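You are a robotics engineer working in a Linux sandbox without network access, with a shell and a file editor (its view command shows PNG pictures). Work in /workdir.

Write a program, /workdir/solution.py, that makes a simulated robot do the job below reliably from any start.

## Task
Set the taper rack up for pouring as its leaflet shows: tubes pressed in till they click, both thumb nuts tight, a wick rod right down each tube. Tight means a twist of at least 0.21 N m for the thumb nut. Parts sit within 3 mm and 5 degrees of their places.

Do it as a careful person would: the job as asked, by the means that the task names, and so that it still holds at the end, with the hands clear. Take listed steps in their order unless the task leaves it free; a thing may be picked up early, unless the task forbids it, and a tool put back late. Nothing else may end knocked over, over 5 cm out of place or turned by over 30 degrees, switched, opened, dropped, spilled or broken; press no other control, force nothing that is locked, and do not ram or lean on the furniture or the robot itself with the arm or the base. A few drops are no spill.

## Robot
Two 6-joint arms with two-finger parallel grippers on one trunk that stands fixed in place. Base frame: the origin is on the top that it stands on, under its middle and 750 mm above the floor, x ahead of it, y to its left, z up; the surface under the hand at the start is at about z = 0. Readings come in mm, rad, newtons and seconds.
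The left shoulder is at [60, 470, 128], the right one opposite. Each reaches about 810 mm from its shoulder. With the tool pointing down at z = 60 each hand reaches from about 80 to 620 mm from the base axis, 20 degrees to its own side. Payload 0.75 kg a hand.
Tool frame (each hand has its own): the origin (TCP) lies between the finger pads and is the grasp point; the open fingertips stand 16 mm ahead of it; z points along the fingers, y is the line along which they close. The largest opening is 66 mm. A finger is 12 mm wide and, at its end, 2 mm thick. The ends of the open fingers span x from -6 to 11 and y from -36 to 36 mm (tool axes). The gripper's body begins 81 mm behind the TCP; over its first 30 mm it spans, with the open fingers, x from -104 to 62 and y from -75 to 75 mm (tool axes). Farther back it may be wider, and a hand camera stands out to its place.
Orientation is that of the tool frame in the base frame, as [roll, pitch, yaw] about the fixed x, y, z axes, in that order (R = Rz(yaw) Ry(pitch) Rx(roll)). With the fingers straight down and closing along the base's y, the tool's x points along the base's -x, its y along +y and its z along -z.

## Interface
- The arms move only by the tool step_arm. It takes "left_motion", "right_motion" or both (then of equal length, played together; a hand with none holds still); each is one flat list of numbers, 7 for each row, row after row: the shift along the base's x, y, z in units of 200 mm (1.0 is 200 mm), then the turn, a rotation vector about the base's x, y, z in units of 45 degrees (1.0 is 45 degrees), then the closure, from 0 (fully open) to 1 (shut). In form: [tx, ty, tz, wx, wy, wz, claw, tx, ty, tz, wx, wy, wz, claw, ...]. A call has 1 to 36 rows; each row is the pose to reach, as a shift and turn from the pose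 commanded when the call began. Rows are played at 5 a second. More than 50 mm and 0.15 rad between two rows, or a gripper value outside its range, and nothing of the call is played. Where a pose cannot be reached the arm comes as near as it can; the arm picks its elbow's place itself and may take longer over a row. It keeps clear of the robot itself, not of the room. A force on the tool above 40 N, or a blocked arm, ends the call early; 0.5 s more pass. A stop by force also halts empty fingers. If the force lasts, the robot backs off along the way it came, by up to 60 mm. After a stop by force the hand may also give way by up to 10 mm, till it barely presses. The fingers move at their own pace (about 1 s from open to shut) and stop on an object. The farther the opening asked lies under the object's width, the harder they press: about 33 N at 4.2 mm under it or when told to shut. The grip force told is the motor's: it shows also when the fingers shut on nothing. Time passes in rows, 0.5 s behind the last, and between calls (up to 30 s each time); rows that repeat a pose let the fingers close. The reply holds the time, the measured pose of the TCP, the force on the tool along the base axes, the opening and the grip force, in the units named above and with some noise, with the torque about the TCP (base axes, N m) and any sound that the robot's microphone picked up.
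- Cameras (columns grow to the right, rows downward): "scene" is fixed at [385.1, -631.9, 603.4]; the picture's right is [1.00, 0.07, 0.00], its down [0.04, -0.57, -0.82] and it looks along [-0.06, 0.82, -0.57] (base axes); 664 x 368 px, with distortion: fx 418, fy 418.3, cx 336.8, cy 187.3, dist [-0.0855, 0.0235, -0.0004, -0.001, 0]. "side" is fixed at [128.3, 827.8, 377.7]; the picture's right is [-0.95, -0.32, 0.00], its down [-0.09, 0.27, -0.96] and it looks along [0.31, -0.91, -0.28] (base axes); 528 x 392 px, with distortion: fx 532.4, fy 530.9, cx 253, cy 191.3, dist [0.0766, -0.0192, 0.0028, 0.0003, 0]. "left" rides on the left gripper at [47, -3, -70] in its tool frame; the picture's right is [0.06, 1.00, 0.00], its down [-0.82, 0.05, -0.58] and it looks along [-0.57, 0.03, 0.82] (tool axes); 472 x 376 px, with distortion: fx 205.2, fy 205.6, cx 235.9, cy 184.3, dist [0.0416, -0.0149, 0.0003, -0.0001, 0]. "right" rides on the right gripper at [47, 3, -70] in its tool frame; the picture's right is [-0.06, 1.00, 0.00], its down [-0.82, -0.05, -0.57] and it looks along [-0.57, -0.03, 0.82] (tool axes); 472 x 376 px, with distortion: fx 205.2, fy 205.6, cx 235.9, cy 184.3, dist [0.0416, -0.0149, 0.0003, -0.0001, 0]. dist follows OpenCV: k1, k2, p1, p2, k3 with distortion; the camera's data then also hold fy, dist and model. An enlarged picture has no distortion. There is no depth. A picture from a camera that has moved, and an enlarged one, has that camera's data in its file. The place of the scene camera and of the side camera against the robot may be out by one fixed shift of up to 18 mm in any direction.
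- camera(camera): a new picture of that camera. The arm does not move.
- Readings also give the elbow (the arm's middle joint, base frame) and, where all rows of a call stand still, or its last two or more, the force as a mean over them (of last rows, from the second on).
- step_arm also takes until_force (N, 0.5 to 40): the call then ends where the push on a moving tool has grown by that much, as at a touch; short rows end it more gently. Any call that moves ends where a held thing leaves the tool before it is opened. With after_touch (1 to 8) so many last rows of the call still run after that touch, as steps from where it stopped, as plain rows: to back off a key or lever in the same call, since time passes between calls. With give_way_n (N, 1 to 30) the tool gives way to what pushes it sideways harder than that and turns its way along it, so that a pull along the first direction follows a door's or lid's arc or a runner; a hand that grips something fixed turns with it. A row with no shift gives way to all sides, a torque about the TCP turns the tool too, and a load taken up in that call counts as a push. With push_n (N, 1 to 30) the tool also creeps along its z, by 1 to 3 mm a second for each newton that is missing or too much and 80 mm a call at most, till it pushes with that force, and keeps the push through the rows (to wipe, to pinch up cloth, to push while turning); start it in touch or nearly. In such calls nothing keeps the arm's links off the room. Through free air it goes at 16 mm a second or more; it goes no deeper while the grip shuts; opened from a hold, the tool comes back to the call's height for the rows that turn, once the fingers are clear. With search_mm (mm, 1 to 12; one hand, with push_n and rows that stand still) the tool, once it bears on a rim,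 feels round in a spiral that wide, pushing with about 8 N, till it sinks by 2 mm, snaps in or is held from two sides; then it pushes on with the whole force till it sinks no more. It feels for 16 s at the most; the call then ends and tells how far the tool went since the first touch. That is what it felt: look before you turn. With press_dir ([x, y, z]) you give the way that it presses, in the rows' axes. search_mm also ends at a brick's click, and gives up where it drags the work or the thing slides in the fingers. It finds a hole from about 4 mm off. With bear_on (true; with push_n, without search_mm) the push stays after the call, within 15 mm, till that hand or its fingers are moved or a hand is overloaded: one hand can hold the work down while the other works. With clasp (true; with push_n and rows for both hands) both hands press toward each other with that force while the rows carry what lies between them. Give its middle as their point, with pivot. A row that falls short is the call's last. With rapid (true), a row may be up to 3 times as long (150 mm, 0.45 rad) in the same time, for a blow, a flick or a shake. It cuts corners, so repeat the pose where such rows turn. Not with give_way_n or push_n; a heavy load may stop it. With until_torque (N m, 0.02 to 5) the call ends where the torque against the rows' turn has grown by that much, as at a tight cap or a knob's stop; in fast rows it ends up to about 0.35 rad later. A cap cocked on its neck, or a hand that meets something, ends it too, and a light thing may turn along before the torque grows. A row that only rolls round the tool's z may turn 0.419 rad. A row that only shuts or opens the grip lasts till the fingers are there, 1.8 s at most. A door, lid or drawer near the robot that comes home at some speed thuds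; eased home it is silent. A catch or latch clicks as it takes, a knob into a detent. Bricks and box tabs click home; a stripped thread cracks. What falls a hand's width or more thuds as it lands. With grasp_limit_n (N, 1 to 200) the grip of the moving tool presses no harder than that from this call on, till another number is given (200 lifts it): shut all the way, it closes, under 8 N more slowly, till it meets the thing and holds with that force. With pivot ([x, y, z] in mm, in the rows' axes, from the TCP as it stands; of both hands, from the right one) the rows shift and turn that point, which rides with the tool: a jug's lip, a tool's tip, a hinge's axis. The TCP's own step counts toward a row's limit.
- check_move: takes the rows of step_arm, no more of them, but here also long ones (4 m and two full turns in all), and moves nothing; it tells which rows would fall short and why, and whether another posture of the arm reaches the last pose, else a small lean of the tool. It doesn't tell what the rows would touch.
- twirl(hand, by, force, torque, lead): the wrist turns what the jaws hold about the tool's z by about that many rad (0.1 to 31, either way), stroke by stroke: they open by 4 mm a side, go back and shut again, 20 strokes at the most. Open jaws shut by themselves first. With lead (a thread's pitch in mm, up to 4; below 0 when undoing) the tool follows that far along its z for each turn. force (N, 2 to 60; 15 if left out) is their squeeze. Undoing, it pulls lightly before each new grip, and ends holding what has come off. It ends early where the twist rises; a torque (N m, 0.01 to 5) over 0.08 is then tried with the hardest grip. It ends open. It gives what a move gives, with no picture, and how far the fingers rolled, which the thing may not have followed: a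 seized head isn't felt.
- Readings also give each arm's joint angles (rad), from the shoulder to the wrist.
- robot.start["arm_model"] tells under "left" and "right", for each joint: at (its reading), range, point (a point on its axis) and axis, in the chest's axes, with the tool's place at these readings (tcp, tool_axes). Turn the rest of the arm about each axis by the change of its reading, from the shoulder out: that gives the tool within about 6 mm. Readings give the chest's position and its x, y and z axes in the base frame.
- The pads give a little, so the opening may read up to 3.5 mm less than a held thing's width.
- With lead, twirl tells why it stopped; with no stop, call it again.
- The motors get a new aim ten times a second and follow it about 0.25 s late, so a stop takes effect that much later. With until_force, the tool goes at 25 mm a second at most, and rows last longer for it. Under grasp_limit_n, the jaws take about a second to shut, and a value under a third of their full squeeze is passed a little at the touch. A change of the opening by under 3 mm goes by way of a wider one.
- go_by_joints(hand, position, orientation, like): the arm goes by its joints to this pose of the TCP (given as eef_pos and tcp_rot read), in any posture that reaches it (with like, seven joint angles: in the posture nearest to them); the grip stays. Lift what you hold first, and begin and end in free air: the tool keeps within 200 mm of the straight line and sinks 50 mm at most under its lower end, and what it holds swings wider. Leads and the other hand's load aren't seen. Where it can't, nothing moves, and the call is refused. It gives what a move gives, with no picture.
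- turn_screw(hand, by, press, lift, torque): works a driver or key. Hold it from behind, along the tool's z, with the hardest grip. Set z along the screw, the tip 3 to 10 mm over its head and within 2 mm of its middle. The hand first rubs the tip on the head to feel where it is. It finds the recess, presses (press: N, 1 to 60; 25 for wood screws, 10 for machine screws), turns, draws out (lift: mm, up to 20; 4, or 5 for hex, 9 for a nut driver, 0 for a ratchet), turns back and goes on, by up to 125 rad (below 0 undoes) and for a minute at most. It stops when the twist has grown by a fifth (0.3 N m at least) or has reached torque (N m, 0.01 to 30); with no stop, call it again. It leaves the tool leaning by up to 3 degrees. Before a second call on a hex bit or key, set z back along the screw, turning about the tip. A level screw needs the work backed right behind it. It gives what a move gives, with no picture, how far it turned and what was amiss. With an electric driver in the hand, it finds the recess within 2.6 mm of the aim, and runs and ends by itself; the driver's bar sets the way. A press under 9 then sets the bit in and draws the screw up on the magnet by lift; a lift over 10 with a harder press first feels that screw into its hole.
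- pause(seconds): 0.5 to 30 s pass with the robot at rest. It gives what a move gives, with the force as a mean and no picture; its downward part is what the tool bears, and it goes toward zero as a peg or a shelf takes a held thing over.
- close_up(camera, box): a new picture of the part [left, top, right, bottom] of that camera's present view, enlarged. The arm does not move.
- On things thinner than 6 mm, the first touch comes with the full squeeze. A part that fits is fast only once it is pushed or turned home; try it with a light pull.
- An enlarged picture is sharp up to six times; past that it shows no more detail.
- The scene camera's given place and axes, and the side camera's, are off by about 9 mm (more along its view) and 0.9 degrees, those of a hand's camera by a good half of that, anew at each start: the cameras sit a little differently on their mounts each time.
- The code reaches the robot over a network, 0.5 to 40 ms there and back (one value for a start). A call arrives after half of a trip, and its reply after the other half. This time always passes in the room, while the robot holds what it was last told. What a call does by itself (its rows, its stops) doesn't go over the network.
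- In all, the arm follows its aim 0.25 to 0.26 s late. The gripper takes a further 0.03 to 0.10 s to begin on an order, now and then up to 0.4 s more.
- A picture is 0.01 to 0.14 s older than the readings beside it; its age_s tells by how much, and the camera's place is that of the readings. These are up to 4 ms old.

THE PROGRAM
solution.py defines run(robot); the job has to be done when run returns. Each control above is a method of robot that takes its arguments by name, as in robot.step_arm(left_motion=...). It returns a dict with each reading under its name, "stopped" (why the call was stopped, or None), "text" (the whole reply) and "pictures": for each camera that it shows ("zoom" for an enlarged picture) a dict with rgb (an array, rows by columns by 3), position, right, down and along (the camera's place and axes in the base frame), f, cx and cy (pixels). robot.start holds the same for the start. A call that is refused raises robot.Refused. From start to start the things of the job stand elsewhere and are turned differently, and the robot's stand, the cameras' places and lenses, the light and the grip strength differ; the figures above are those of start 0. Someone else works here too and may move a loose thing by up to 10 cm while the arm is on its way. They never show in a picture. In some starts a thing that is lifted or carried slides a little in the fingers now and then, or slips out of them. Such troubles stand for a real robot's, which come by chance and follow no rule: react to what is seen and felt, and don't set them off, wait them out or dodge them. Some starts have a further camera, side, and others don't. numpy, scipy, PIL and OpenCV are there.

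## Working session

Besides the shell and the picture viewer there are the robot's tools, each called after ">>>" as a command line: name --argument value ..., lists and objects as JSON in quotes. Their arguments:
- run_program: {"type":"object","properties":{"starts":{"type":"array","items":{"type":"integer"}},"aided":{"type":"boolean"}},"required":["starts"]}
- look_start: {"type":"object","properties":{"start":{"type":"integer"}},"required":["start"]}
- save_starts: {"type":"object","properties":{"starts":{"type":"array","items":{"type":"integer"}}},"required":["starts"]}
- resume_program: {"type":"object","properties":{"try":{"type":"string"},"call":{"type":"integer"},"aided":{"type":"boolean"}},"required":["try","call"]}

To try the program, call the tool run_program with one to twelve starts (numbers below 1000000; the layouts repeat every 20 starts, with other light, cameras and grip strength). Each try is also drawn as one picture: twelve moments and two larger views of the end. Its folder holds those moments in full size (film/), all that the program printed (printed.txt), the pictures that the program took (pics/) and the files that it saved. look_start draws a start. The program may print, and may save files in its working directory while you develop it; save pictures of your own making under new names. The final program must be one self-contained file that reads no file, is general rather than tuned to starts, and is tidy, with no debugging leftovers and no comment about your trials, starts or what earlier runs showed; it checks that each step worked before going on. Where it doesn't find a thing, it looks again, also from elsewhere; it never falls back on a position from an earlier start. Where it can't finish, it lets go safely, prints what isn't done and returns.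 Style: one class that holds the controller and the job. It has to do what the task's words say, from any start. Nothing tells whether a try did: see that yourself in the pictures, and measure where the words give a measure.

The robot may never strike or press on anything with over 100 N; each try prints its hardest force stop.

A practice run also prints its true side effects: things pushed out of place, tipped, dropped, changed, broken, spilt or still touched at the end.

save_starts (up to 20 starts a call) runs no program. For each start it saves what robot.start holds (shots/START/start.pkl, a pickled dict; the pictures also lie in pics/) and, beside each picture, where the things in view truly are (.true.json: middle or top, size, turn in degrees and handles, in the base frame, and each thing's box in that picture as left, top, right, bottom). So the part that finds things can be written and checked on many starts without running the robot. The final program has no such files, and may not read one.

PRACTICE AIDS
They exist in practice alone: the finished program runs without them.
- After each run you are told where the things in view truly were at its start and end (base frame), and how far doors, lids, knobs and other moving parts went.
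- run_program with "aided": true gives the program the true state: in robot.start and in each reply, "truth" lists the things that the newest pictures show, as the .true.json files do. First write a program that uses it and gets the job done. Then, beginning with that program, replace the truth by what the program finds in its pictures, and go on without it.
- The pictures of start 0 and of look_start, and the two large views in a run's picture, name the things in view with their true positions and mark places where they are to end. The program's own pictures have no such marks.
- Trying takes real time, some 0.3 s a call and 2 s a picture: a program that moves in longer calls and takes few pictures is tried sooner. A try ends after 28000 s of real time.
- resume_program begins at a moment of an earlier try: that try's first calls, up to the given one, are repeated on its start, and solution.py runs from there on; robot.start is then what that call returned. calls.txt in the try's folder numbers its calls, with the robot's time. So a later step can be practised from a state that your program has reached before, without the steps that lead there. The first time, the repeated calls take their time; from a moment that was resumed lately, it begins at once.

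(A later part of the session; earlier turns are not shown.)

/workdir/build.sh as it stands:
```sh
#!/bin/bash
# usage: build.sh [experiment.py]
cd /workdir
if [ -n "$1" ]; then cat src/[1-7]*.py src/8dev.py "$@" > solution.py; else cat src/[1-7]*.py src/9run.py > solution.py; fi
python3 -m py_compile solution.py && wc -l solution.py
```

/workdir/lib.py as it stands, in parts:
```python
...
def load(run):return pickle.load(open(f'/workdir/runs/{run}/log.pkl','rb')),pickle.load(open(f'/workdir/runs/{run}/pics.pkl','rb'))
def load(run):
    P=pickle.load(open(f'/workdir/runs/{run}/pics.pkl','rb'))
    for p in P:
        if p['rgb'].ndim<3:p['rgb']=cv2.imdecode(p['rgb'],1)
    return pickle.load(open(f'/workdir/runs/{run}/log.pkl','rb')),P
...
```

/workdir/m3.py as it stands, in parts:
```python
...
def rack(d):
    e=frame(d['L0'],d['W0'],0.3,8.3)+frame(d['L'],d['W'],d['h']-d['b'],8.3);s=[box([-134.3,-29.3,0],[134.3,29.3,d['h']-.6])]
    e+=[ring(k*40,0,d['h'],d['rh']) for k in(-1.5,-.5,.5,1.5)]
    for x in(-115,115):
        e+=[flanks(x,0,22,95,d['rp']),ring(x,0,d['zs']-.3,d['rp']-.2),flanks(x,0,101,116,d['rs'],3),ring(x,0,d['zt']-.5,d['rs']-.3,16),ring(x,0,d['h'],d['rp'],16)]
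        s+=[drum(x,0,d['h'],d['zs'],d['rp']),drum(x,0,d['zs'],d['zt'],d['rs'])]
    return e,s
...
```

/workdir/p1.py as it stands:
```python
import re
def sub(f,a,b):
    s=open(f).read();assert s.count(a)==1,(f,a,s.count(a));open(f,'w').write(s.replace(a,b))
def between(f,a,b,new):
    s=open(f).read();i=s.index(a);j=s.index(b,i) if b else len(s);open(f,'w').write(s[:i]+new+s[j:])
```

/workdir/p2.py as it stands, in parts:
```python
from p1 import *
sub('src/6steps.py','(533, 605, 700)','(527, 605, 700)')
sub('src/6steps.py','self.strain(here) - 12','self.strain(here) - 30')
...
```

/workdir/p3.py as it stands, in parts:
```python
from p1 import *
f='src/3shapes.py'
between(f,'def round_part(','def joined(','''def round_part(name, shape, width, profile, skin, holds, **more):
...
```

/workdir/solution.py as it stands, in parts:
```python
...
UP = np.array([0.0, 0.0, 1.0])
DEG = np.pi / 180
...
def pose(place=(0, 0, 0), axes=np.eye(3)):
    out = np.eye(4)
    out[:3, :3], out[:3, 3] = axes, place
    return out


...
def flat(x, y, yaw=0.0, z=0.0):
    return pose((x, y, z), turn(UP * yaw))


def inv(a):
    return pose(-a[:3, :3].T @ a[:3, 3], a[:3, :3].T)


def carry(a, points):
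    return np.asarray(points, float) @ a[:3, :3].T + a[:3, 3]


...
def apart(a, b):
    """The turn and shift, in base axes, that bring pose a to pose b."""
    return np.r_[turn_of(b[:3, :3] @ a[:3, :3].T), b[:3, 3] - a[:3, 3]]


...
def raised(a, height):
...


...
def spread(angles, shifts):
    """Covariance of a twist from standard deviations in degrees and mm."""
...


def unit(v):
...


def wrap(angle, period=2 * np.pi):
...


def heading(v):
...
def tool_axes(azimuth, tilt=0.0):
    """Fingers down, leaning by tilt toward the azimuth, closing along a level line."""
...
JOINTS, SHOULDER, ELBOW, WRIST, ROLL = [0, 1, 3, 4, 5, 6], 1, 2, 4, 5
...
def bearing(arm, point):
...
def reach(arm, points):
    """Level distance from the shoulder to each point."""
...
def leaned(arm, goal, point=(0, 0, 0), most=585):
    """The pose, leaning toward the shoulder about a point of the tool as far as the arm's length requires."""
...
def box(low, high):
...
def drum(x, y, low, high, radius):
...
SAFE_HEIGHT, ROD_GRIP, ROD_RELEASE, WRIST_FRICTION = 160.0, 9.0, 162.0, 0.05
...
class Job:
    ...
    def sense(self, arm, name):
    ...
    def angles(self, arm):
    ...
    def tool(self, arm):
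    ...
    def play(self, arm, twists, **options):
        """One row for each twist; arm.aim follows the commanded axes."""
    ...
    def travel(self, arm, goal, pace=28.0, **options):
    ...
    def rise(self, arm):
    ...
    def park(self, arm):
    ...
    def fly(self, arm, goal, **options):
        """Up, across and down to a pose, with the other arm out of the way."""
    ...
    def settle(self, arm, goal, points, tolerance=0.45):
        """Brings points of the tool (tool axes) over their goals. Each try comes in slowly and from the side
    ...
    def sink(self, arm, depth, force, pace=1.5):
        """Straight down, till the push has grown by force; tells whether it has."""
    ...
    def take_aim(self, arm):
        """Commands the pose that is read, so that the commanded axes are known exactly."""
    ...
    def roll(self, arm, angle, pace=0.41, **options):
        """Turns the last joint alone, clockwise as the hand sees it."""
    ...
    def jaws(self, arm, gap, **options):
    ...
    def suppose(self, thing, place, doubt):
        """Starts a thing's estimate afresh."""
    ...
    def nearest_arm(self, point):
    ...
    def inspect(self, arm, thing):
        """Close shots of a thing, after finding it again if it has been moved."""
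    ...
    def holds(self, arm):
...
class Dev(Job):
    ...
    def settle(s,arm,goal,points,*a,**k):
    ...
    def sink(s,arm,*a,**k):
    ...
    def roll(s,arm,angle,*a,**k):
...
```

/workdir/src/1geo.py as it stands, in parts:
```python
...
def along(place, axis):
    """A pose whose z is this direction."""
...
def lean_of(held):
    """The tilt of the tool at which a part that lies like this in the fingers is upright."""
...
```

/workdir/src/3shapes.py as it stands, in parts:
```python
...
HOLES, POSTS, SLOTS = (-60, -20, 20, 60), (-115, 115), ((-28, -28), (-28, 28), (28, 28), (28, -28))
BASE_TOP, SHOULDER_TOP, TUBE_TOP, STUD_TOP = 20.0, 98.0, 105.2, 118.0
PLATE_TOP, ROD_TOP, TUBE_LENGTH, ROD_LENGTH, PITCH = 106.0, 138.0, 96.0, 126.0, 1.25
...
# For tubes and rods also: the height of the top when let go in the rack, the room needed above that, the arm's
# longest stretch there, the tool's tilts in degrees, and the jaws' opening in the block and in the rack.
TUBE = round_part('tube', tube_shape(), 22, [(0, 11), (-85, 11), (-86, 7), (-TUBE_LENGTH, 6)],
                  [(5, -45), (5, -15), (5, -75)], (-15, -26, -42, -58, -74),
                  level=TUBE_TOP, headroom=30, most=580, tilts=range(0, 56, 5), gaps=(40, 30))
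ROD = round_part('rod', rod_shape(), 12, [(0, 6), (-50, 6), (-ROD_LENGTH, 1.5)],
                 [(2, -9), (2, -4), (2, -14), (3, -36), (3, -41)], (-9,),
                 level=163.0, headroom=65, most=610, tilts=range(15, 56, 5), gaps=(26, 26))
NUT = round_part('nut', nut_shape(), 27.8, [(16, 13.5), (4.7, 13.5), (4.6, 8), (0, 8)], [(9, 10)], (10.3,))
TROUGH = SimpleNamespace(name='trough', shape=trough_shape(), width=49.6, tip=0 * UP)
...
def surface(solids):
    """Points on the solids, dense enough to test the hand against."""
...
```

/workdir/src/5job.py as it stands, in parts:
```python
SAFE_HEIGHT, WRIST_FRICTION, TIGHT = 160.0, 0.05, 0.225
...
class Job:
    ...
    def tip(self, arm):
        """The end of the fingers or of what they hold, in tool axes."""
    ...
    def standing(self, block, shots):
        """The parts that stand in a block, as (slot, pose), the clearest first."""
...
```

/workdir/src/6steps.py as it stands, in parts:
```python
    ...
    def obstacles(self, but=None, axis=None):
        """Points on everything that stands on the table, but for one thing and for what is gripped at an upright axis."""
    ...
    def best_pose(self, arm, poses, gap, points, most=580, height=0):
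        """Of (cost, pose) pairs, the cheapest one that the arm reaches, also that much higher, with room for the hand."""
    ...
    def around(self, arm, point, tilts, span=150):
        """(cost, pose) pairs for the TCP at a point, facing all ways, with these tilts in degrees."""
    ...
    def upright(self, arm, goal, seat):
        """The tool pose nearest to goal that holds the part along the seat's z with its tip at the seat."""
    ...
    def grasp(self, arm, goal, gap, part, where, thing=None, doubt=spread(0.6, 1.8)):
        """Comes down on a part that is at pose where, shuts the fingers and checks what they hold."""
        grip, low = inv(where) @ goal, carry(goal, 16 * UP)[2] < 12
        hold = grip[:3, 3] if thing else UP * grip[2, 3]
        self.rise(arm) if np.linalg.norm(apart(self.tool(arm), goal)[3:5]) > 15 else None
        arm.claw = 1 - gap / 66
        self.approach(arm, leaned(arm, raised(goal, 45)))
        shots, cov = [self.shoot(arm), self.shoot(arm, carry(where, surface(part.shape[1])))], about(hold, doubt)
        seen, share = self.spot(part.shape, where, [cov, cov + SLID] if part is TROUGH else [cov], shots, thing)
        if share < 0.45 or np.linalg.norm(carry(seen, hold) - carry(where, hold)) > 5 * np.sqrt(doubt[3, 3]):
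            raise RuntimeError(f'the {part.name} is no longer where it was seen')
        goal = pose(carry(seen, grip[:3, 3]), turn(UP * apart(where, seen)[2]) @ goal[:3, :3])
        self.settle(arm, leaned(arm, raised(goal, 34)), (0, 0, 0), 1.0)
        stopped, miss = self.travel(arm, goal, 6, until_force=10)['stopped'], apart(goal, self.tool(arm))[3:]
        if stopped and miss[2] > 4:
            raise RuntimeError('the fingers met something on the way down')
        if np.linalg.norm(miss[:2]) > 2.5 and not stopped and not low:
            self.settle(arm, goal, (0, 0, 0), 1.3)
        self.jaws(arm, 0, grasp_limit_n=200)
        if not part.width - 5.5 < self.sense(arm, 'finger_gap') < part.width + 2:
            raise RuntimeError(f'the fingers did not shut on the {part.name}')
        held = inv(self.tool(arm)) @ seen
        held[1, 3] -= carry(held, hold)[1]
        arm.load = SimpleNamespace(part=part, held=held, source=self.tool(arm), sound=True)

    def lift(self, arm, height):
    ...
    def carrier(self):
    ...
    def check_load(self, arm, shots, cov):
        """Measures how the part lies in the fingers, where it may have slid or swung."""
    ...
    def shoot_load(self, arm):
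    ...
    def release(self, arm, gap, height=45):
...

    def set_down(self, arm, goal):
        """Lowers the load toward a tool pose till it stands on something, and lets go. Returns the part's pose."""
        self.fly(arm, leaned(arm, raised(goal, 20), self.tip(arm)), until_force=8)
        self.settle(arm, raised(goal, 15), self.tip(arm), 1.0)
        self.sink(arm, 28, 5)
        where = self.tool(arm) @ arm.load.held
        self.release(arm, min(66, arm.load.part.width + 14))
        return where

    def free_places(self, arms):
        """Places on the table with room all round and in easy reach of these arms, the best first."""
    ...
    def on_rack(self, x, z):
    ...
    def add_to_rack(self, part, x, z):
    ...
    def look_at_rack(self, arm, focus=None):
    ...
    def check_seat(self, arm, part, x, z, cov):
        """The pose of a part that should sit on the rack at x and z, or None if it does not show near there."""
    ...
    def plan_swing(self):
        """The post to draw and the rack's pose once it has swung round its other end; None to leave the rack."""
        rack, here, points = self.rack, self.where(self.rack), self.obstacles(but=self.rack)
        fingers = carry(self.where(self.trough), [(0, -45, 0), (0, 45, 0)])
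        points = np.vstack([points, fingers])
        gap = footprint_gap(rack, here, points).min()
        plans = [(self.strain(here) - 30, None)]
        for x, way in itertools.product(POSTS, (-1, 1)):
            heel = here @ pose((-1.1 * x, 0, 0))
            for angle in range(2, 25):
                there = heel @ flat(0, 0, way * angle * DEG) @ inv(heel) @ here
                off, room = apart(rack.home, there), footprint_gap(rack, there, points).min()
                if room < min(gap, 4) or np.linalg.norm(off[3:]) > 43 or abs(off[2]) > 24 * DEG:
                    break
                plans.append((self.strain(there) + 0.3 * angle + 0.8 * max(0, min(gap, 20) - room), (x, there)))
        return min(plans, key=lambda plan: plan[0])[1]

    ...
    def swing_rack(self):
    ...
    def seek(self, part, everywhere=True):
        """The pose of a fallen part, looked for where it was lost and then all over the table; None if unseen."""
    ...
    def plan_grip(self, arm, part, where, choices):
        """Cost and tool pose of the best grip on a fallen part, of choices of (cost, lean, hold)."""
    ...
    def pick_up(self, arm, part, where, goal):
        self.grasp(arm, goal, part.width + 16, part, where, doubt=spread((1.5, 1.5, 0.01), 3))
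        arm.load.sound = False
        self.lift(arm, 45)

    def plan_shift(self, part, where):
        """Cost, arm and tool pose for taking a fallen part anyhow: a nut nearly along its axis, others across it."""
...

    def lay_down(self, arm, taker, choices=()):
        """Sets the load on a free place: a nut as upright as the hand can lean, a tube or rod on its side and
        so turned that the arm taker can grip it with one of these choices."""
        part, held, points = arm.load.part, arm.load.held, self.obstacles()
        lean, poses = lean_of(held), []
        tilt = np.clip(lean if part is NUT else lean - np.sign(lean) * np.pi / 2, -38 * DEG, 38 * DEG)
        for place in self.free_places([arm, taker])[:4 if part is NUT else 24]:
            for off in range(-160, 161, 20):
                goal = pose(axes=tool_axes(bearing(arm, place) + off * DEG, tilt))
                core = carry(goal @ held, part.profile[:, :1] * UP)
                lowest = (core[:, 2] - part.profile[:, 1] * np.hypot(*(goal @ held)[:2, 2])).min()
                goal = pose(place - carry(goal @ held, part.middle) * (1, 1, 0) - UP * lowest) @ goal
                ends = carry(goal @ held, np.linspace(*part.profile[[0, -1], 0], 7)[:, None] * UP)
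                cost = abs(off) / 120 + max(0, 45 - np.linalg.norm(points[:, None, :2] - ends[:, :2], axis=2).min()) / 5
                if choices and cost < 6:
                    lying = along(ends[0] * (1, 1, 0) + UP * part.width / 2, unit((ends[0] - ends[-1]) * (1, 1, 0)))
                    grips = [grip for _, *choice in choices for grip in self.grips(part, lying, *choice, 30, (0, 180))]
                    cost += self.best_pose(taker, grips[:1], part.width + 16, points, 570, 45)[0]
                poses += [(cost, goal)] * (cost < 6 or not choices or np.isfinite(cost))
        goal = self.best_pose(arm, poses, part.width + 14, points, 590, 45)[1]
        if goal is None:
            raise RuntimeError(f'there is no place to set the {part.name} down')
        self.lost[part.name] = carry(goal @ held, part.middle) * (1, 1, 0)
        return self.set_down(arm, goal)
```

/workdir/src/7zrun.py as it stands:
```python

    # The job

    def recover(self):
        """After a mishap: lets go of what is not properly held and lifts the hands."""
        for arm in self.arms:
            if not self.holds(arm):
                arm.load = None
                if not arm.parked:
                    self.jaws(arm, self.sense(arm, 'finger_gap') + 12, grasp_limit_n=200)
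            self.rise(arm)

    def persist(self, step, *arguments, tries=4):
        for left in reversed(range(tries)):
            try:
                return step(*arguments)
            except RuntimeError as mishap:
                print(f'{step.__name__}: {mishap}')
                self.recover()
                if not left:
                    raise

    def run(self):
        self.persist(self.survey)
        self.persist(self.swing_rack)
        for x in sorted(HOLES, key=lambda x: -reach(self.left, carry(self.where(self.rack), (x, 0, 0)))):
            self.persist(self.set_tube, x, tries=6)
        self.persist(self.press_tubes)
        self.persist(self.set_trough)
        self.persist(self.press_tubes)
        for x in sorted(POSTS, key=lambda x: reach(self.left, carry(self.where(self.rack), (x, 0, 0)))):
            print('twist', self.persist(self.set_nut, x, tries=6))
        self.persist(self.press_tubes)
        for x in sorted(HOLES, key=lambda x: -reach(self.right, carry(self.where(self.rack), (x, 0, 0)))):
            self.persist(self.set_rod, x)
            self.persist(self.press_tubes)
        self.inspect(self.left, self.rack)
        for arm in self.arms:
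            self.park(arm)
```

```bash
cd /workdir && cat > p4.py <<'EOF'
from p1 import *
f='src/3shapes.py'
sub(f,"""# longest stretch there, the tool's tilts in degrees, and the jaws' opening in the block and in the rack.""",
"""# longest stretch there, the tool's tilts and side turn in degrees, and the jaws' opening in the block and the rack.""")
sub(f,"tilts=range(0, 56, 5), gaps","tilts=range(0, 56, 5), span=90, gaps")
sub(f,"tilts=range(15, 56, 5), gaps","tilts=range(15, 56, 5), span=40, gaps")
f='src/6steps.py'
sub(f,"""        self.rise(arm) if np.linalg.norm(apart(self.tool(arm), goal)[3:5]) > 15 else None
""","")
sub(f,"source=self.tool(arm), sound=True)","source=self.tool(arm), tries=0)")
sub(f,"        arm.load.sound = False\n","        arm.load.source = None\n")
sub(f,'''    def set_down(self, arm, goal):
''','''    def set_down(self, arm, goal, height=15):
''')
sub(f,"""        self.fly(arm, leaned(arm, raised(goal, 20), self.tip(arm)), until_force=8)
        self.settle(arm, raised(goal, 15), self.tip(arm), 1.0)
        self.sink(arm, 28, 5)
""","""        self.fly(arm, leaned(arm, raised(goal, height + 5), self.tip(arm)), until_force=8)
        self.settle(arm, raised(goal, height), self.tip(arm), 1.0)
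        self.sink(arm, height + 13, 5)
""")
sub(f,"""        fingers = carry(self.where(self.trough), [(0, -45, 0), (0, 45, 0)])
        points = np.vstack([points, fingers])
""","""        points = np.vstack([points, carry(self.where(self.trough), [(0, -45, 0), (0, 45, 0)])])
""")
between(f,"    def lay_down(self","",'''    def lay_down(self, arm, taker, choice=None):
        """Sets the load on a free place: a nut as upright as the hand can lean, a tube or rod on its side and
        so turned that the arm taker can grip it with this choice of (lean, hold)."""
        part, held, points = arm.load.part, arm.load.held, self.obstacles()
        lean, poses = lean_of(held), []
        tilt = np.clip(lean if part is NUT else lean - np.sign(lean) * np.pi / 2, -38 * DEG, 38 * DEG)
        for place, off in itertools.product(self.free_places([arm, taker])[:16 if choice else 4], range(-160, 161, 20)):
            goal = pose(axes=tool_axes(bearing(arm, place) + off * DEG, tilt))
            core = carry(goal @ held, part.profile[:, :1] * UP)
            lowest = (core[:, 2] - part.profile[:, 1] * np.hypot(*(goal @ held)[:2, 2])).min()
            goal = pose(place - carry(goal @ held, part.middle) * (1, 1, 0) - UP * lowest) @ goal
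            ends = carry(goal @ held, np.linspace(*part.profile[[0, -1], 0], 7)[:, None] * UP) * (1, 1, 0)
            cost = abs(off) / 120 + max(0, 45 - np.linalg.norm((points[:, None] - ends)[..., :2], axis=2).min()) / 5
            if choice:
                lying = along(ends[0] + UP * part.width / 2, unit(ends[0] - ends[-1]))
                grips = self.grips(part, lying, *choice, part.width + 16, (0, 180))
                cost += min(12, self.best_pose(taker, grips, part.width + 16, points, 570, 45)[0])
            poses.append((cost, goal))
        goal = self.best_pose(arm, poses, part.width + 14, points, 590, 45)[1]
        if goal is None:
            raise RuntimeError(f'there is no place to set the {part.name} down')
        self.lost[part.name] = carry(goal @ held, part.middle) * (1, 1, 0)
        return self.set_down(arm, goal)

    def put_back(self, arm):
        """Returns the load to where it stood, or lays it down if it was picked up from a fall."""
        if arm.load.source is None:
            self.lay_down(arm, arm)
        else:
            self.set_down(arm, arm.load.source, 40)
''')
open('src/7more.py','w').write('''
    # Tubes and rods: taken from their block, or from where they have fallen

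    def plan_pick(self, arm, part, places, tilt):
        """Cost, number and tool pose of the handiest of these upright parts, for a tool at this tilt."""
        plans = []
        for k, where in enumerate(places):
            poses = self.around(arm, carry(where, UP * part.holds[0]), [tilt])
            cost, goal = self.best_pose(arm, poses, part.gaps[0], self.obstacles(axis=where[:3, 3]), 590, 40)
            plans.append((cost + reach(arm, where[:3, 3]) / 200, k, goal))
        return min(plans, key=lambda plan: plan[0])

    def plan_hole(self, arm, part, holes, tilt, hold):
        """Cost, x and tool pose for letting go, at one of the holes, of a part held at this tilt and height."""
        plans, points = [], self.obstacles()
        for x in holes:
            poses = self.around(arm, carry(self.where(self.rack), (x, 0, part.level + hold)), [tilt], part.span)
            cost, goal = self.best_pose(arm, poses, part.gaps[1], points, part.most, part.headroom)
            plans.append((cost + 3 * (x != holes[0]), x, goal))
        return min(plans, key=lambda plan: plan[0])

    def plan_fetch(self, block, x):
        """The arm and the tilt for bringing a part from its block to a hole."""
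        part, best = block.part, (np.inf, self.nearest_arm(self.where(block)[:3, 3]), block.part.tilts[0])
        places = [self.where(block) @ pose(slot) for slot in block.filled or block.slots]
        for arm, tilt in itertools.product(self.arms, part.tilts):
            cost = self.plan_hole(arm, part, [x], tilt, part.holds[0])[0]
            if cost < best[0]:
                best = min(best, (cost + self.plan_pick(arm, part, places, tilt)[0], arm, tilt), key=lambda plan: plan[0])
        return best[1:]

    def retrieve(self, part, holes, last):
        """Takes up a fallen part so that it can go into one of the holes, if need be after laying it in the open.
        Unless it is the last, it is left for later if it is hard to find or to get at."""
        hold = part.holds[:2][-1]
        choices = {arm.hand: [(self.plan_hole(arm, part, holes, tilt, hold)[0], tilt, hold) for tilt in part.tilts]
                   for arm in self.arms}
        for _ in range(3):
            where = self.seek(part, last)
            if where is None:
                return False
            cost, goal, arm = min(((*self.plan_grip(arm, part, where, choices[arm.hand]), arm) for arm in self.arms),
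                                  key=lambda plan: plan[0])
            if cost < 10:
                self.pick_up(arm, part, where, goal)
                return True
            cost, goal, arm = self.plan_shift(part, where)
            if goal is None or cost > 10 and not last:
                return False
            self.pick_up(arm, part, where, goal)
            taker = min(self.arms, key=lambda arm: choices[arm.hand][-1][0])
            self.lay_down(arm, taker, (part.tilts[-1], hold))
        return False

    def fetch(self, block, holes):
        part, (arm, tilt) = block.part, self.plan_fetch(block, holes[0])
        found = self.standing(block, self.inspect(arm, block))[:len(holes)]
        if len(found) == len(holes):
            self.lost.pop(part.name, None)
        if len(found) in (0, len(holes)) or part.name in self.lost:
            block.filled = [slot for slot, _ in found]
        if (part.name in self.lost or not found) and self.retrieve(part, holes, not found):
            return
        if not found:
            raise RuntimeError(f'no further {part.name} is to be had')
        _, k, pick = self.plan_pick(arm, part, [where for _, where in found], tilt)
        if pick is None:
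            raise RuntimeError(f'the {block.name} is out of reach')
        others = [slot for slot in block.filled if slot != found[k][0]]
        block.filled = others
        try:
            self.grasp(arm, pick, part.gaps[0], part, found[k][1])
        finally:
            block.filled = others if arm.load else others + [found[k][0]]
        self.lift(arm, 45)

    def take(self, block, done):
        """Sees to it that a hand holds a tube or rod; returns the arm, a hole that is not done and the pose for it."""
        arm = self.nearest_arm(self.where(block)[:3, 3])
        holes = sorted(set(HOLES) - set(done), key=lambda x: -reach(arm, carry(self.where(self.rack), (x, 0, 0))))
        if not self.carrier():
            self.fetch(block, holes)
        arm = self.carrier()
        _, x, goal = self.plan_hole(arm, block.part, holes, lean_of(arm.load.held) / DEG, inv(arm.load.held)[2, 3])
        if goal is None:
            self.put_back(arm)
            raise RuntimeError(f'the rack is out of reach with the {block.part.name} held like this')
        return arm, x, goal

    # Tubes

    def set_tube(self):
        if not self.carrier():
            self.swing_rack()
        arm, x, goal = self.take(self.tube_block, self.tubes_in)
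        seat, ahead = self.where(self.rack) @ pose((x, 0, BASE_TOP)), unit(goal[:3, 0] * (-1, -1, 0))
        over = leaned(arm, self.upright(arm, goal, raised(seat, 28)), self.tip(arm))
        backs = np.linspace(0, 2 * max(0, lean_of(arm.load.held) / DEG - 25), 4)
        view = self.best_pose(arm, [(-back / 20, pose(-back * ahead) @ over) for back in backs], 22, self.obstacles(), 600)[1]
        self.fly(arm, over if view is None else view, until_force=10)
        shots = self.look_at_rack(arm, carry(seat, surface([box((-50, -50, 0), (50, 50, 0)), drum(0, 0, 0, 125, 12)])))
        self.check_load(arm, shots, spread((3, 3, 0.01), (2, 2, 6)))
        seat, latched = pose(ahead * (0, 0, 2.5, -2.5, 5, -5)[arm.load.tries % 6]) @ self.on_rack(x, BASE_TOP), self.latched
        if np.linalg.norm((carry(self.tool(arm), self.tip(arm)) - seat[:3, 3])[:2]) > 12:
            self.travel(arm, leaned(arm, self.upright(arm, goal, raised(seat, 20)), self.tip(arm)), 10, until_force=10)
        self.settle(arm, self.upright(arm, goal, raised(seat, 4)), self.tip(arm))
        arm.load.tries += 1
        for depth, force in ((26, 9), (8, 12)):
            self.sink(arm, depth, force)
            if self.latched > latched:
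                self.tubes_in.append(x)
                self.add_to_rack(TUBE, x, TUBE_TOP)
                return self.release(arm, TUBE.gaps[1])
        raise RuntimeError('the tube does not click in')

    def press_tubes(self):
        """Presses on the tubes, by their rim or their rod, till all that were heard to pop out have clicked again."""
        tips = np.array([3.0, 0.0, 16.0])
        for x in list(dict.fromkeys(self.rods_in[::-1] + self.tubes_in[::-1])) * 2:
            if self.latched >= len(self.tubes_in):
                return
            top, gap = (ROD_TOP, 2) if x in self.rods_in else (TUBE_TOP, 13)
            arm = self.nearest_arm(self.on_rack(x, 0)[:3, 3])
            self.inspect(arm, self.rack)
            point = self.on_rack(x, top + 3)[:3, 3]
            poses = [(cost, goal @ pose(-tips)) for cost, goal in self.around(arm, point, range(0, 31, 3), 90)]
            goal = self.best_pose(arm, poses, gap, self.obstacles(axis=point), 590, 12)[1]
            if goal is None:
                raise RuntimeError('a tube is out of reach')
            arm.claw = 1 - gap / 66
            self.fly(arm, leaned(arm, raised(goal, 25), tips))
            self.settle(arm, raised(goal, 9), tips)
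            self.sink(arm, 24, 11)
            self.lift(arm, 40)
        if self.latched < len(self.tubes_in):
            raise RuntimeError('a tube that has popped out does not click in again')

    # Trough

    def plan_trough(self, arms, where):
        """The arm and its pose for taking the trough from there, such that it can also set it on the rack."""
        plans, points = [], self.obstacles(but=self.trough)
        for arm, tilt in itertools.product(arms, (0, 8, 16, 24)):
            grips = [flat(0, 0, yaw) @ pose((0, 0, 21), tool_axes(0, tilt * DEG)) for yaw in (0, np.pi)]
            ends = []
            for end, height in ((where, 0), (raised(self.where(self.rack), SHOULDER_TOP), 45)):
                poses = [(abs(wrap(heading(-(end @ grip)[:3, 0]) - bearing(arm, end[:3, 3]))) / 2, end @ grip)
                         for grip in grips]
                ends.append(self.best_pose(arm, poses, 60, points - 50 * UP * (end[2, 3] > 50), height=height))
            plans.append((ends[0][0] + ends[1][0] + tilt / 30, arm, ends[0][1]))
        cost, arm, pick = min(plans, key=lambda plan: plan[0])
        if np.isinf(cost):
            raise RuntimeError('the trough is out of reach')
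        return arm, pick

    def take_trough(self, arm, where):
        self.grasp(arm, self.plan_trough([arm], where)[1], 62, TROUGH, where, self.trough)
        self.trough.pose = None
        self.lift(arm, 45)

    def check_trough(self, arm):
        """Tells whether the trough lies on the posts' shoulders; one that sits higher on the rack is taken up again."""
        where = self.check_seat(arm, TROUGH, 0, SHOULDER_TOP, spread((3, 4, 1.5), (3, 3, 8)))
        if where is None:
            return False
        off = carry(inv(self.on_rack(0, SHOULDER_TOP)) @ where, [(x, 0, 0) for x in POSTS]) - np.outer(POSTS, (1, 0, 0))
        if np.abs(off).max() > 3:
            self.take_trough(arm, where)
            return False
        self.add_to_rack(TROUGH, 0, SHOULDER_TOP)
        self.trough_on, self.rack.focus = True, 80
        return True

    def set_trough(self):
        trough = self.trough
        if trough.pose is None and not self.carrier():
            arm = self.nearest_arm(self.rack.pose[:3, 3])
            self.view(arm, self.on_rack(0, SHOULDER_TOP)[:3, 3], 220, bearing(arm, self.rack.pose[:3, 3]))
            if self.check_trough(arm):
                return
            if not arm.load:
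                self.suppose(trough, (*self.lost.pop('trough', self.rack.pose[:3, 3])[:2], 0), (50, 50, 1))
                self.inspect(self.nearest_arm(self.where(trough)[:3, 3]), trough)
        if not self.carrier():
            arm = self.plan_trough(self.arms, self.where(trough))[0]
            self.inspect(arm, trough)
            self.take_trough(arm, trough.pose)
        arm, ends = self.carrier(), [(x, 0, 0) for x in POSTS]
        self.check_load(arm, self.inspect(arm, self.rack)[:1], spread((0.5, 3, 0.5), (2, 0.5, 2)))
        held, seats = arm.load.held, [self.on_rack(0, SHOULDER_TOP) @ flat(0, 0, yaw) for yaw in (0, np.pi)]
        seat = min(seats, key=lambda seat: (seat @ inv(held))[:3, 0] @ (seat[:3, 3] - arm.shoulder))
        self.fly(arm, raised(seat @ inv(held), 36))
        self.settle(arm, raised(seat @ inv(held), 27), carry(held, ends), 0.6)
        self.sink(arm, 18, 6)
        if carry(inv(seat) @ self.tool(arm) @ held, ends)[:, 2].max() > 14:
            raise RuntimeError('the trough does not go down over the studs')
        self.release(arm, 62)
        if not self.check_trough(arm):
            raise RuntimeError('the trough does not lie on the posts')

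    # Thumb nuts

    def plan_nut(self, arm, nut, tilts):
        poses = self.around(arm, carry(nut.pose, (0, 0, 20.5)), tilts)
        return self.best_pose(arm, poses, 42, self.obstacles(but=nut), 595, 20)

    def take_nut(self, arm, nut, tilts):
        self.inspect(arm, nut)
        goal = self.plan_nut(arm, nut, tilts)[1]
        if goal is None:
            raise RuntimeError('a nut is out of reach')
        self.grasp(arm, goal, 42, NUT, nut.pose, nut)
        nut.pose = None
        self.lift(arm, 45)

    def note_nut(self, where):
        nut = next(nut for nut in self.nuts if nut.pose is None)
        self.suppose(nut, (*where[:2, 3], 0), (4, 4, 0.1))
        nut.pose = self.where(nut)
        self.lost.pop('nut', None)
        return nut

    def right_nut(self, taker, last):
        """Finds a fallen nut and, grip by grip, stands it upright on the table."""
        for _ in range(6):
            where = self.seek(NUT, last)
            if where is None:
                return
            if where[2, 2] > 0.97 and abs(where[2, 3]) < 5:
                self.note_nut(where)
                return
            _, goal, arm = self.plan_shift(NUT, where)
            if goal is None:
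                return
            self.pick_up(arm, NUT, where, goal)
            self.lay_down(arm, taker)

    def fetch_nut(self, arm):
        """Takes a nut straight from above; one that cannot be had like that is first set down in the open."""
        known = sum(nut.pose is not None for nut in self.nuts)
        if known + len(self.nuts_on) < len(POSTS) and ('nut' in self.lost or not known):
            self.right_nut(arm, not known)
        rated = [(self.plan_nut(arm, nut, [0])[0], reach(arm, nut.pose[:3, 3]), nut) for nut in self.nuts if nut.pose is not None]
        if not rated:
            raise RuntimeError('no further nut is to be had')
        cost, _, nut = min(rated, key=lambda entry: 1000 * (entry[0] > 4) + entry[1])
        if cost > 4:
            tilts = range(0, 31, 10)
            helper = min(self.arms, key=lambda helper: self.plan_nut(helper, nut, tilts)[0])
            self.take_nut(helper, nut, tilts)
            nut = self.note_nut(self.lay_down(helper, arm))
        self.take_nut(arm, nut, [0])

    def face_stud(self, arm, x):
        """Looks at a stud from close by; returns the hand's azimuth for the work on it."""
        top = carry(self.where(self.rack), (x, 0, STUD_TOP))
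        azimuth = bearing(arm, top) + wrap(heading(self.where(self.rack)[:3, 1]) - bearing(arm, top), np.pi)
        self.view(arm, top, 150, azimuth)
        self.take_aim(arm)
        self.look_at_rack(arm, top + surface([box((-40, -40, -12), (40, 40, -12))]))
        return azimuth

    def over_stud(self, arm, x, z):
        return carry(inv(self.on_rack(x, z)) @ self.tool(arm), self.tip(arm))[2]

    def start_nut(self, arm, x):
        """Puts a nut on the plain end of a stud; returns the height of its underside."""
        azimuth = self.face_stud(arm, x)
        self.check_load(arm, [self.shoot_load(arm)], spread((2, 2, 0.01), 2))
        goal = self.upright(arm, pose(axes=tool_axes(azimuth)), self.on_rack(x, STUD_TOP))
        if goal[2, 2] > -np.cos(8 * DEG):
            self.lay_down(arm, arm)
            raise RuntimeError('the nut has swung in the fingers')
        self.travel(arm, leaned(arm, raised(goal, 14), self.tip(arm), 605), 10)
        self.settle(arm, raised(goal, 4), self.tip(arm), 0.6)
        self.sink(arm, 14, 6, 0.8)
        if self.over_stud(arm, x, STUD_TOP) > -2.2:
            raise RuntimeError('the nut does not go on its stud')
        self.nuts_on.append(x)
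        arm.load = None
        return STUD_TOP - 4

    def resume_nut(self, arm, x):
        """Brings the open fingers round a nut that is on its stud; returns the height of its underside."""
        azimuth = self.face_stud(arm, x)
        where = self.check_seat(arm, NUT, x, PLATE_TOP + 4, spread((2, 2, 0.01), (1, 1, 5)))
        if where is None:
            self.nuts_on.remove(x)
            self.lost['nut'] = self.on_rack(x, 0)[:3, 3]
            raise RuntimeError('the nut is no longer on its stud')
        goal, arm.claw = pose(carry(where, 20.5 * UP), tool_axes(azimuth)), 1 - 42 / 66
        self.travel(arm, leaned(arm, raised(goal, 25), self.tip(arm), 605), 10)
        self.settle(arm, goal, self.tip(arm), 0.6)
        return carry(inv(self.rack.pose), where[:3, 3])[2]

    def wrist_room(self, arm, way):
        """How far the last joint can still turn clockwise (way 1) or back (way -1), with that sign."""
        return 2.8 * way - np.sign(arm.axes[ROLL] @ arm.tool[:3, 2]) * self.angles(arm)[ROLL]

    def new_grip(self, arm, x, bottom, force):
        """Opens, winds the wrist back, follows the nut down and grips it with that force."""
        self.jaws(arm, 42)
        self.roll(arm, self.wrist_room(arm, -1))
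        self.step(arm, [np.r_[np.zeros(5), -np.clip(self.over_stud(arm, x, bottom + 4.5), -1.0, 2.2)]])
        self.jaws(arm, 0, grasp_limit_n=force)
        if not 23 < self.sense(arm, 'finger_gap') < 31:
            raise RuntimeError('the nut is not between the fingers')

    def tighten(self, arm):
        """Turns in small steps till the twist is well over the mark or the pads slip; returns the twist in N m."""
        twists = [0.0]
        while len(twists) < 16 and max(twists) < 0.37 and (len(twists) < 6 or max(twists) > 0.12):
            self.play(arm, [np.r_[arm.aim[:, 2] * angle, 0, 0, 0] for angle in (0.02, 0.04, 0.04, 0.04, 0.04)])
            twists.append(self.sense(arm, 'moment')[2])
        return np.mean(sorted(twists)[-2:]) - WRIST_FRICTION

    def run_down(self, arm, x, bottom):
        """Spins a nut down with a light grip, stroke by stroke, and tightens it with the full grip."""
        self.jaws(arm, 0, grasp_limit_n=10)
        for _ in range(14):
            angle, near = self.wrist_room(arm, 1), bottom < PLATE_TOP + 2
            stopped = self.roll(arm, angle, **({'until_torque': 0.1} if near else {}))['stopped']
            bottom -= angle * PITCH / (2 * np.pi)
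            if stopped or bottom < PLATE_TOP - 0.3:
                self.new_grip(arm, x, PLATE_TOP, 200)
                if self.tighten(arm) > TIGHT:
                    return self.release(arm, 44)
            self.new_grip(arm, x, max(bottom - 0.5, PLATE_TOP), 10)
        raise RuntimeError('the nut does not get tight')

    def set_nut(self):
        free = set(self.nuts_on if len(self.nuts_on) > len(self.nuts_tight) else POSTS) - set(self.nuts_tight)
        x = min(free, key=lambda x: reach(self.left, carry(self.where(self.rack), (x, 0, 0))))
        arm = self.nearest_arm(carry(self.where(self.rack), (x, 0, 0)))
        if self.carrier() and not arm.load:
            self.lay_down(self.carrier(), arm)
        if x not in self.nuts_on and not arm.load:
            self.fetch_nut(arm)
        self.run_down(arm, x, self.resume_nut(arm, x) if x in self.nuts_on else self.start_nut(arm, x))
        where = self.check_seat(arm, NUT, x, PLATE_TOP, spread((1, 1, 0.01), (1, 1, 5)))
        if where is None or carry(inv(self.rack.pose), where[:3, 3])[2] > PLATE_TOP + 2.5:
            raise RuntimeError('the nut does not sit on the trough')
        self.nuts_tight.append(x)
        self.add_to_rack(NUT, x, PLATE_TOP)

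    # Wick rods

    def check_rod(self, arm, x):
        """Tells whether a rod is right down the tube at x; one that stands higher is drawn out again."""
        where = self.check_seat(arm, ROD, x, ROD_TOP, spread((2, 2, 0.01), (2.5, 2.5, 7)))
        if where is None:
            return False
        if carry(inv(self.rack.pose), where[:3, 3])[2] < ROD_TOP + 6:
            self.rods_in.append(x)
            self.add_to_rack(ROD, x, ROD_TOP)
            return True
        pick = min((self.plan_pick(arm, ROD, [where], tilt) for tilt in ROD.tilts), key=lambda plan: plan[0])[2]
        if pick is not None:
            self.grasp(arm, pick, ROD.gaps[1], ROD, where)
            arm.load.source = None
            self.lift(arm, 90)
        return False

    def set_rod(self):
        if 'rod' in self.lost and not self.carrier():
            arm = self.nearest_arm(self.rack.pose[:3, 3])
            self.inspect(arm, self.rack)
            if any(not arm.load and self.check_rod(arm, x) for x in HOLES if x not in self.rods_in):
                return
        arm, x, goal = self.take(self.rod_block, self.rods_in)
        tilt = min(lean_of(arm.load.held), 35 * DEG)
        self.view(arm, carry(self.where(self.rack), (x, 0, TUBE_TOP)), 185 / np.cos(tilt + 0.2), heading(goal[:3, 2]), tilt)
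        self.check_load(arm, [self.look_at_rack(arm)[0], self.shoot_load(arm)], spread((1.5, 1.5, 0.01), (1, 1, 3)))
        goal, held = self.upright(arm, goal, self.on_rack(x, TUBE_TOP)), arm.load.held
        path = [leaned(arm, raised(goal, z), carry(held, (0, 0, -ROD_LENGTH - 0.7 * min(z, 0))), 572)
                for z in np.linspace(14, ROD.level - ROD_LENGTH - TUBE_TOP, 19)]
        self.fly(arm, leaned(arm, raised(path[0], 18), self.tip(arm)))
        self.settle(arm, path[0], self.tip(arm), 1.0)
        for stage in (path[1:14], path[15:]):
            if self.step(arm, [apart(self.tool(arm), there) for there in stage], until_force=7)['stopped']:
                raise RuntimeError('the rod met something on the way down')
        self.release(arm, ROD.gaps[1])
        if not self.check_rod(arm, x):
            self.lost['rod'] = self.on_rack(x, 0)[:3, 3]
            raise RuntimeError('the rod is not down its tube')
''')
open('src/7zrun.py','w').write('''
    # The job

    def recover(self):
        """Frees fingers that hold nothing of their own accord, and lifts the hands."""
        for arm in self.arms:
            if not arm.load and not arm.parked:
                self.jaws(arm, self.sense(arm, 'finger_gap') + 12, grasp_limit_n=200)
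            self.rise(arm)

    def persist(self, step, tries=8):
        for attempt in range(1, tries + 1):
            try:
                if attempt > 1:
                    self.recover()
                return step()
            except (RuntimeError, np.linalg.LinAlgError) as mishap:
                if attempt == tries:
                    raise RuntimeError(str(mishap)) from mishap
                print(f'Trying again: {mishap}.')

    def finish(self):
        if self.carrier():
            self.put_back(self.carrier())
        for arm in self.arms:
            self.park(arm)

    def run(self):
        try:
            self.persist(self.survey, 3)
            for step, count in ((self.set_tube, 4), (self.set_trough, 1), (self.set_nut, 2), (self.set_rod, 4)):
                for _ in range(count):
                    self.persist(step)
                    self.persist(self.press_tubes, 3)
        except RuntimeError as mishap:
            print(f'Giving up: {mishap}.')
        try:
            self.recover()
            self.persist(self.finish, 3)
        except RuntimeError as mishap:
            print(f'The hands are not parked: {mishap}.')
        missing = {'tubes to click in': len(HOLES) - min(self.latched, len(self.tubes_in)),
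                   'trough to put on': 1 - self.trough_on, 'nuts to tighten': len(POSTS) - len(self.nuts_tight),
                   'rods to put in': len(HOLES) - len(self.rods_in)}
        left = ', '.join(f'{count} {what}' for what, count in missing.items() if count)
        print(f'Not done: {left}.' if left else 'The rack is set up.')
''')
EOF
python3 p4.py && ./build.sh && python3 -m pyflakes solution.py 2>&1 | head
```

```text
1820 solution.py
python3.13: No module named pyflakes
```

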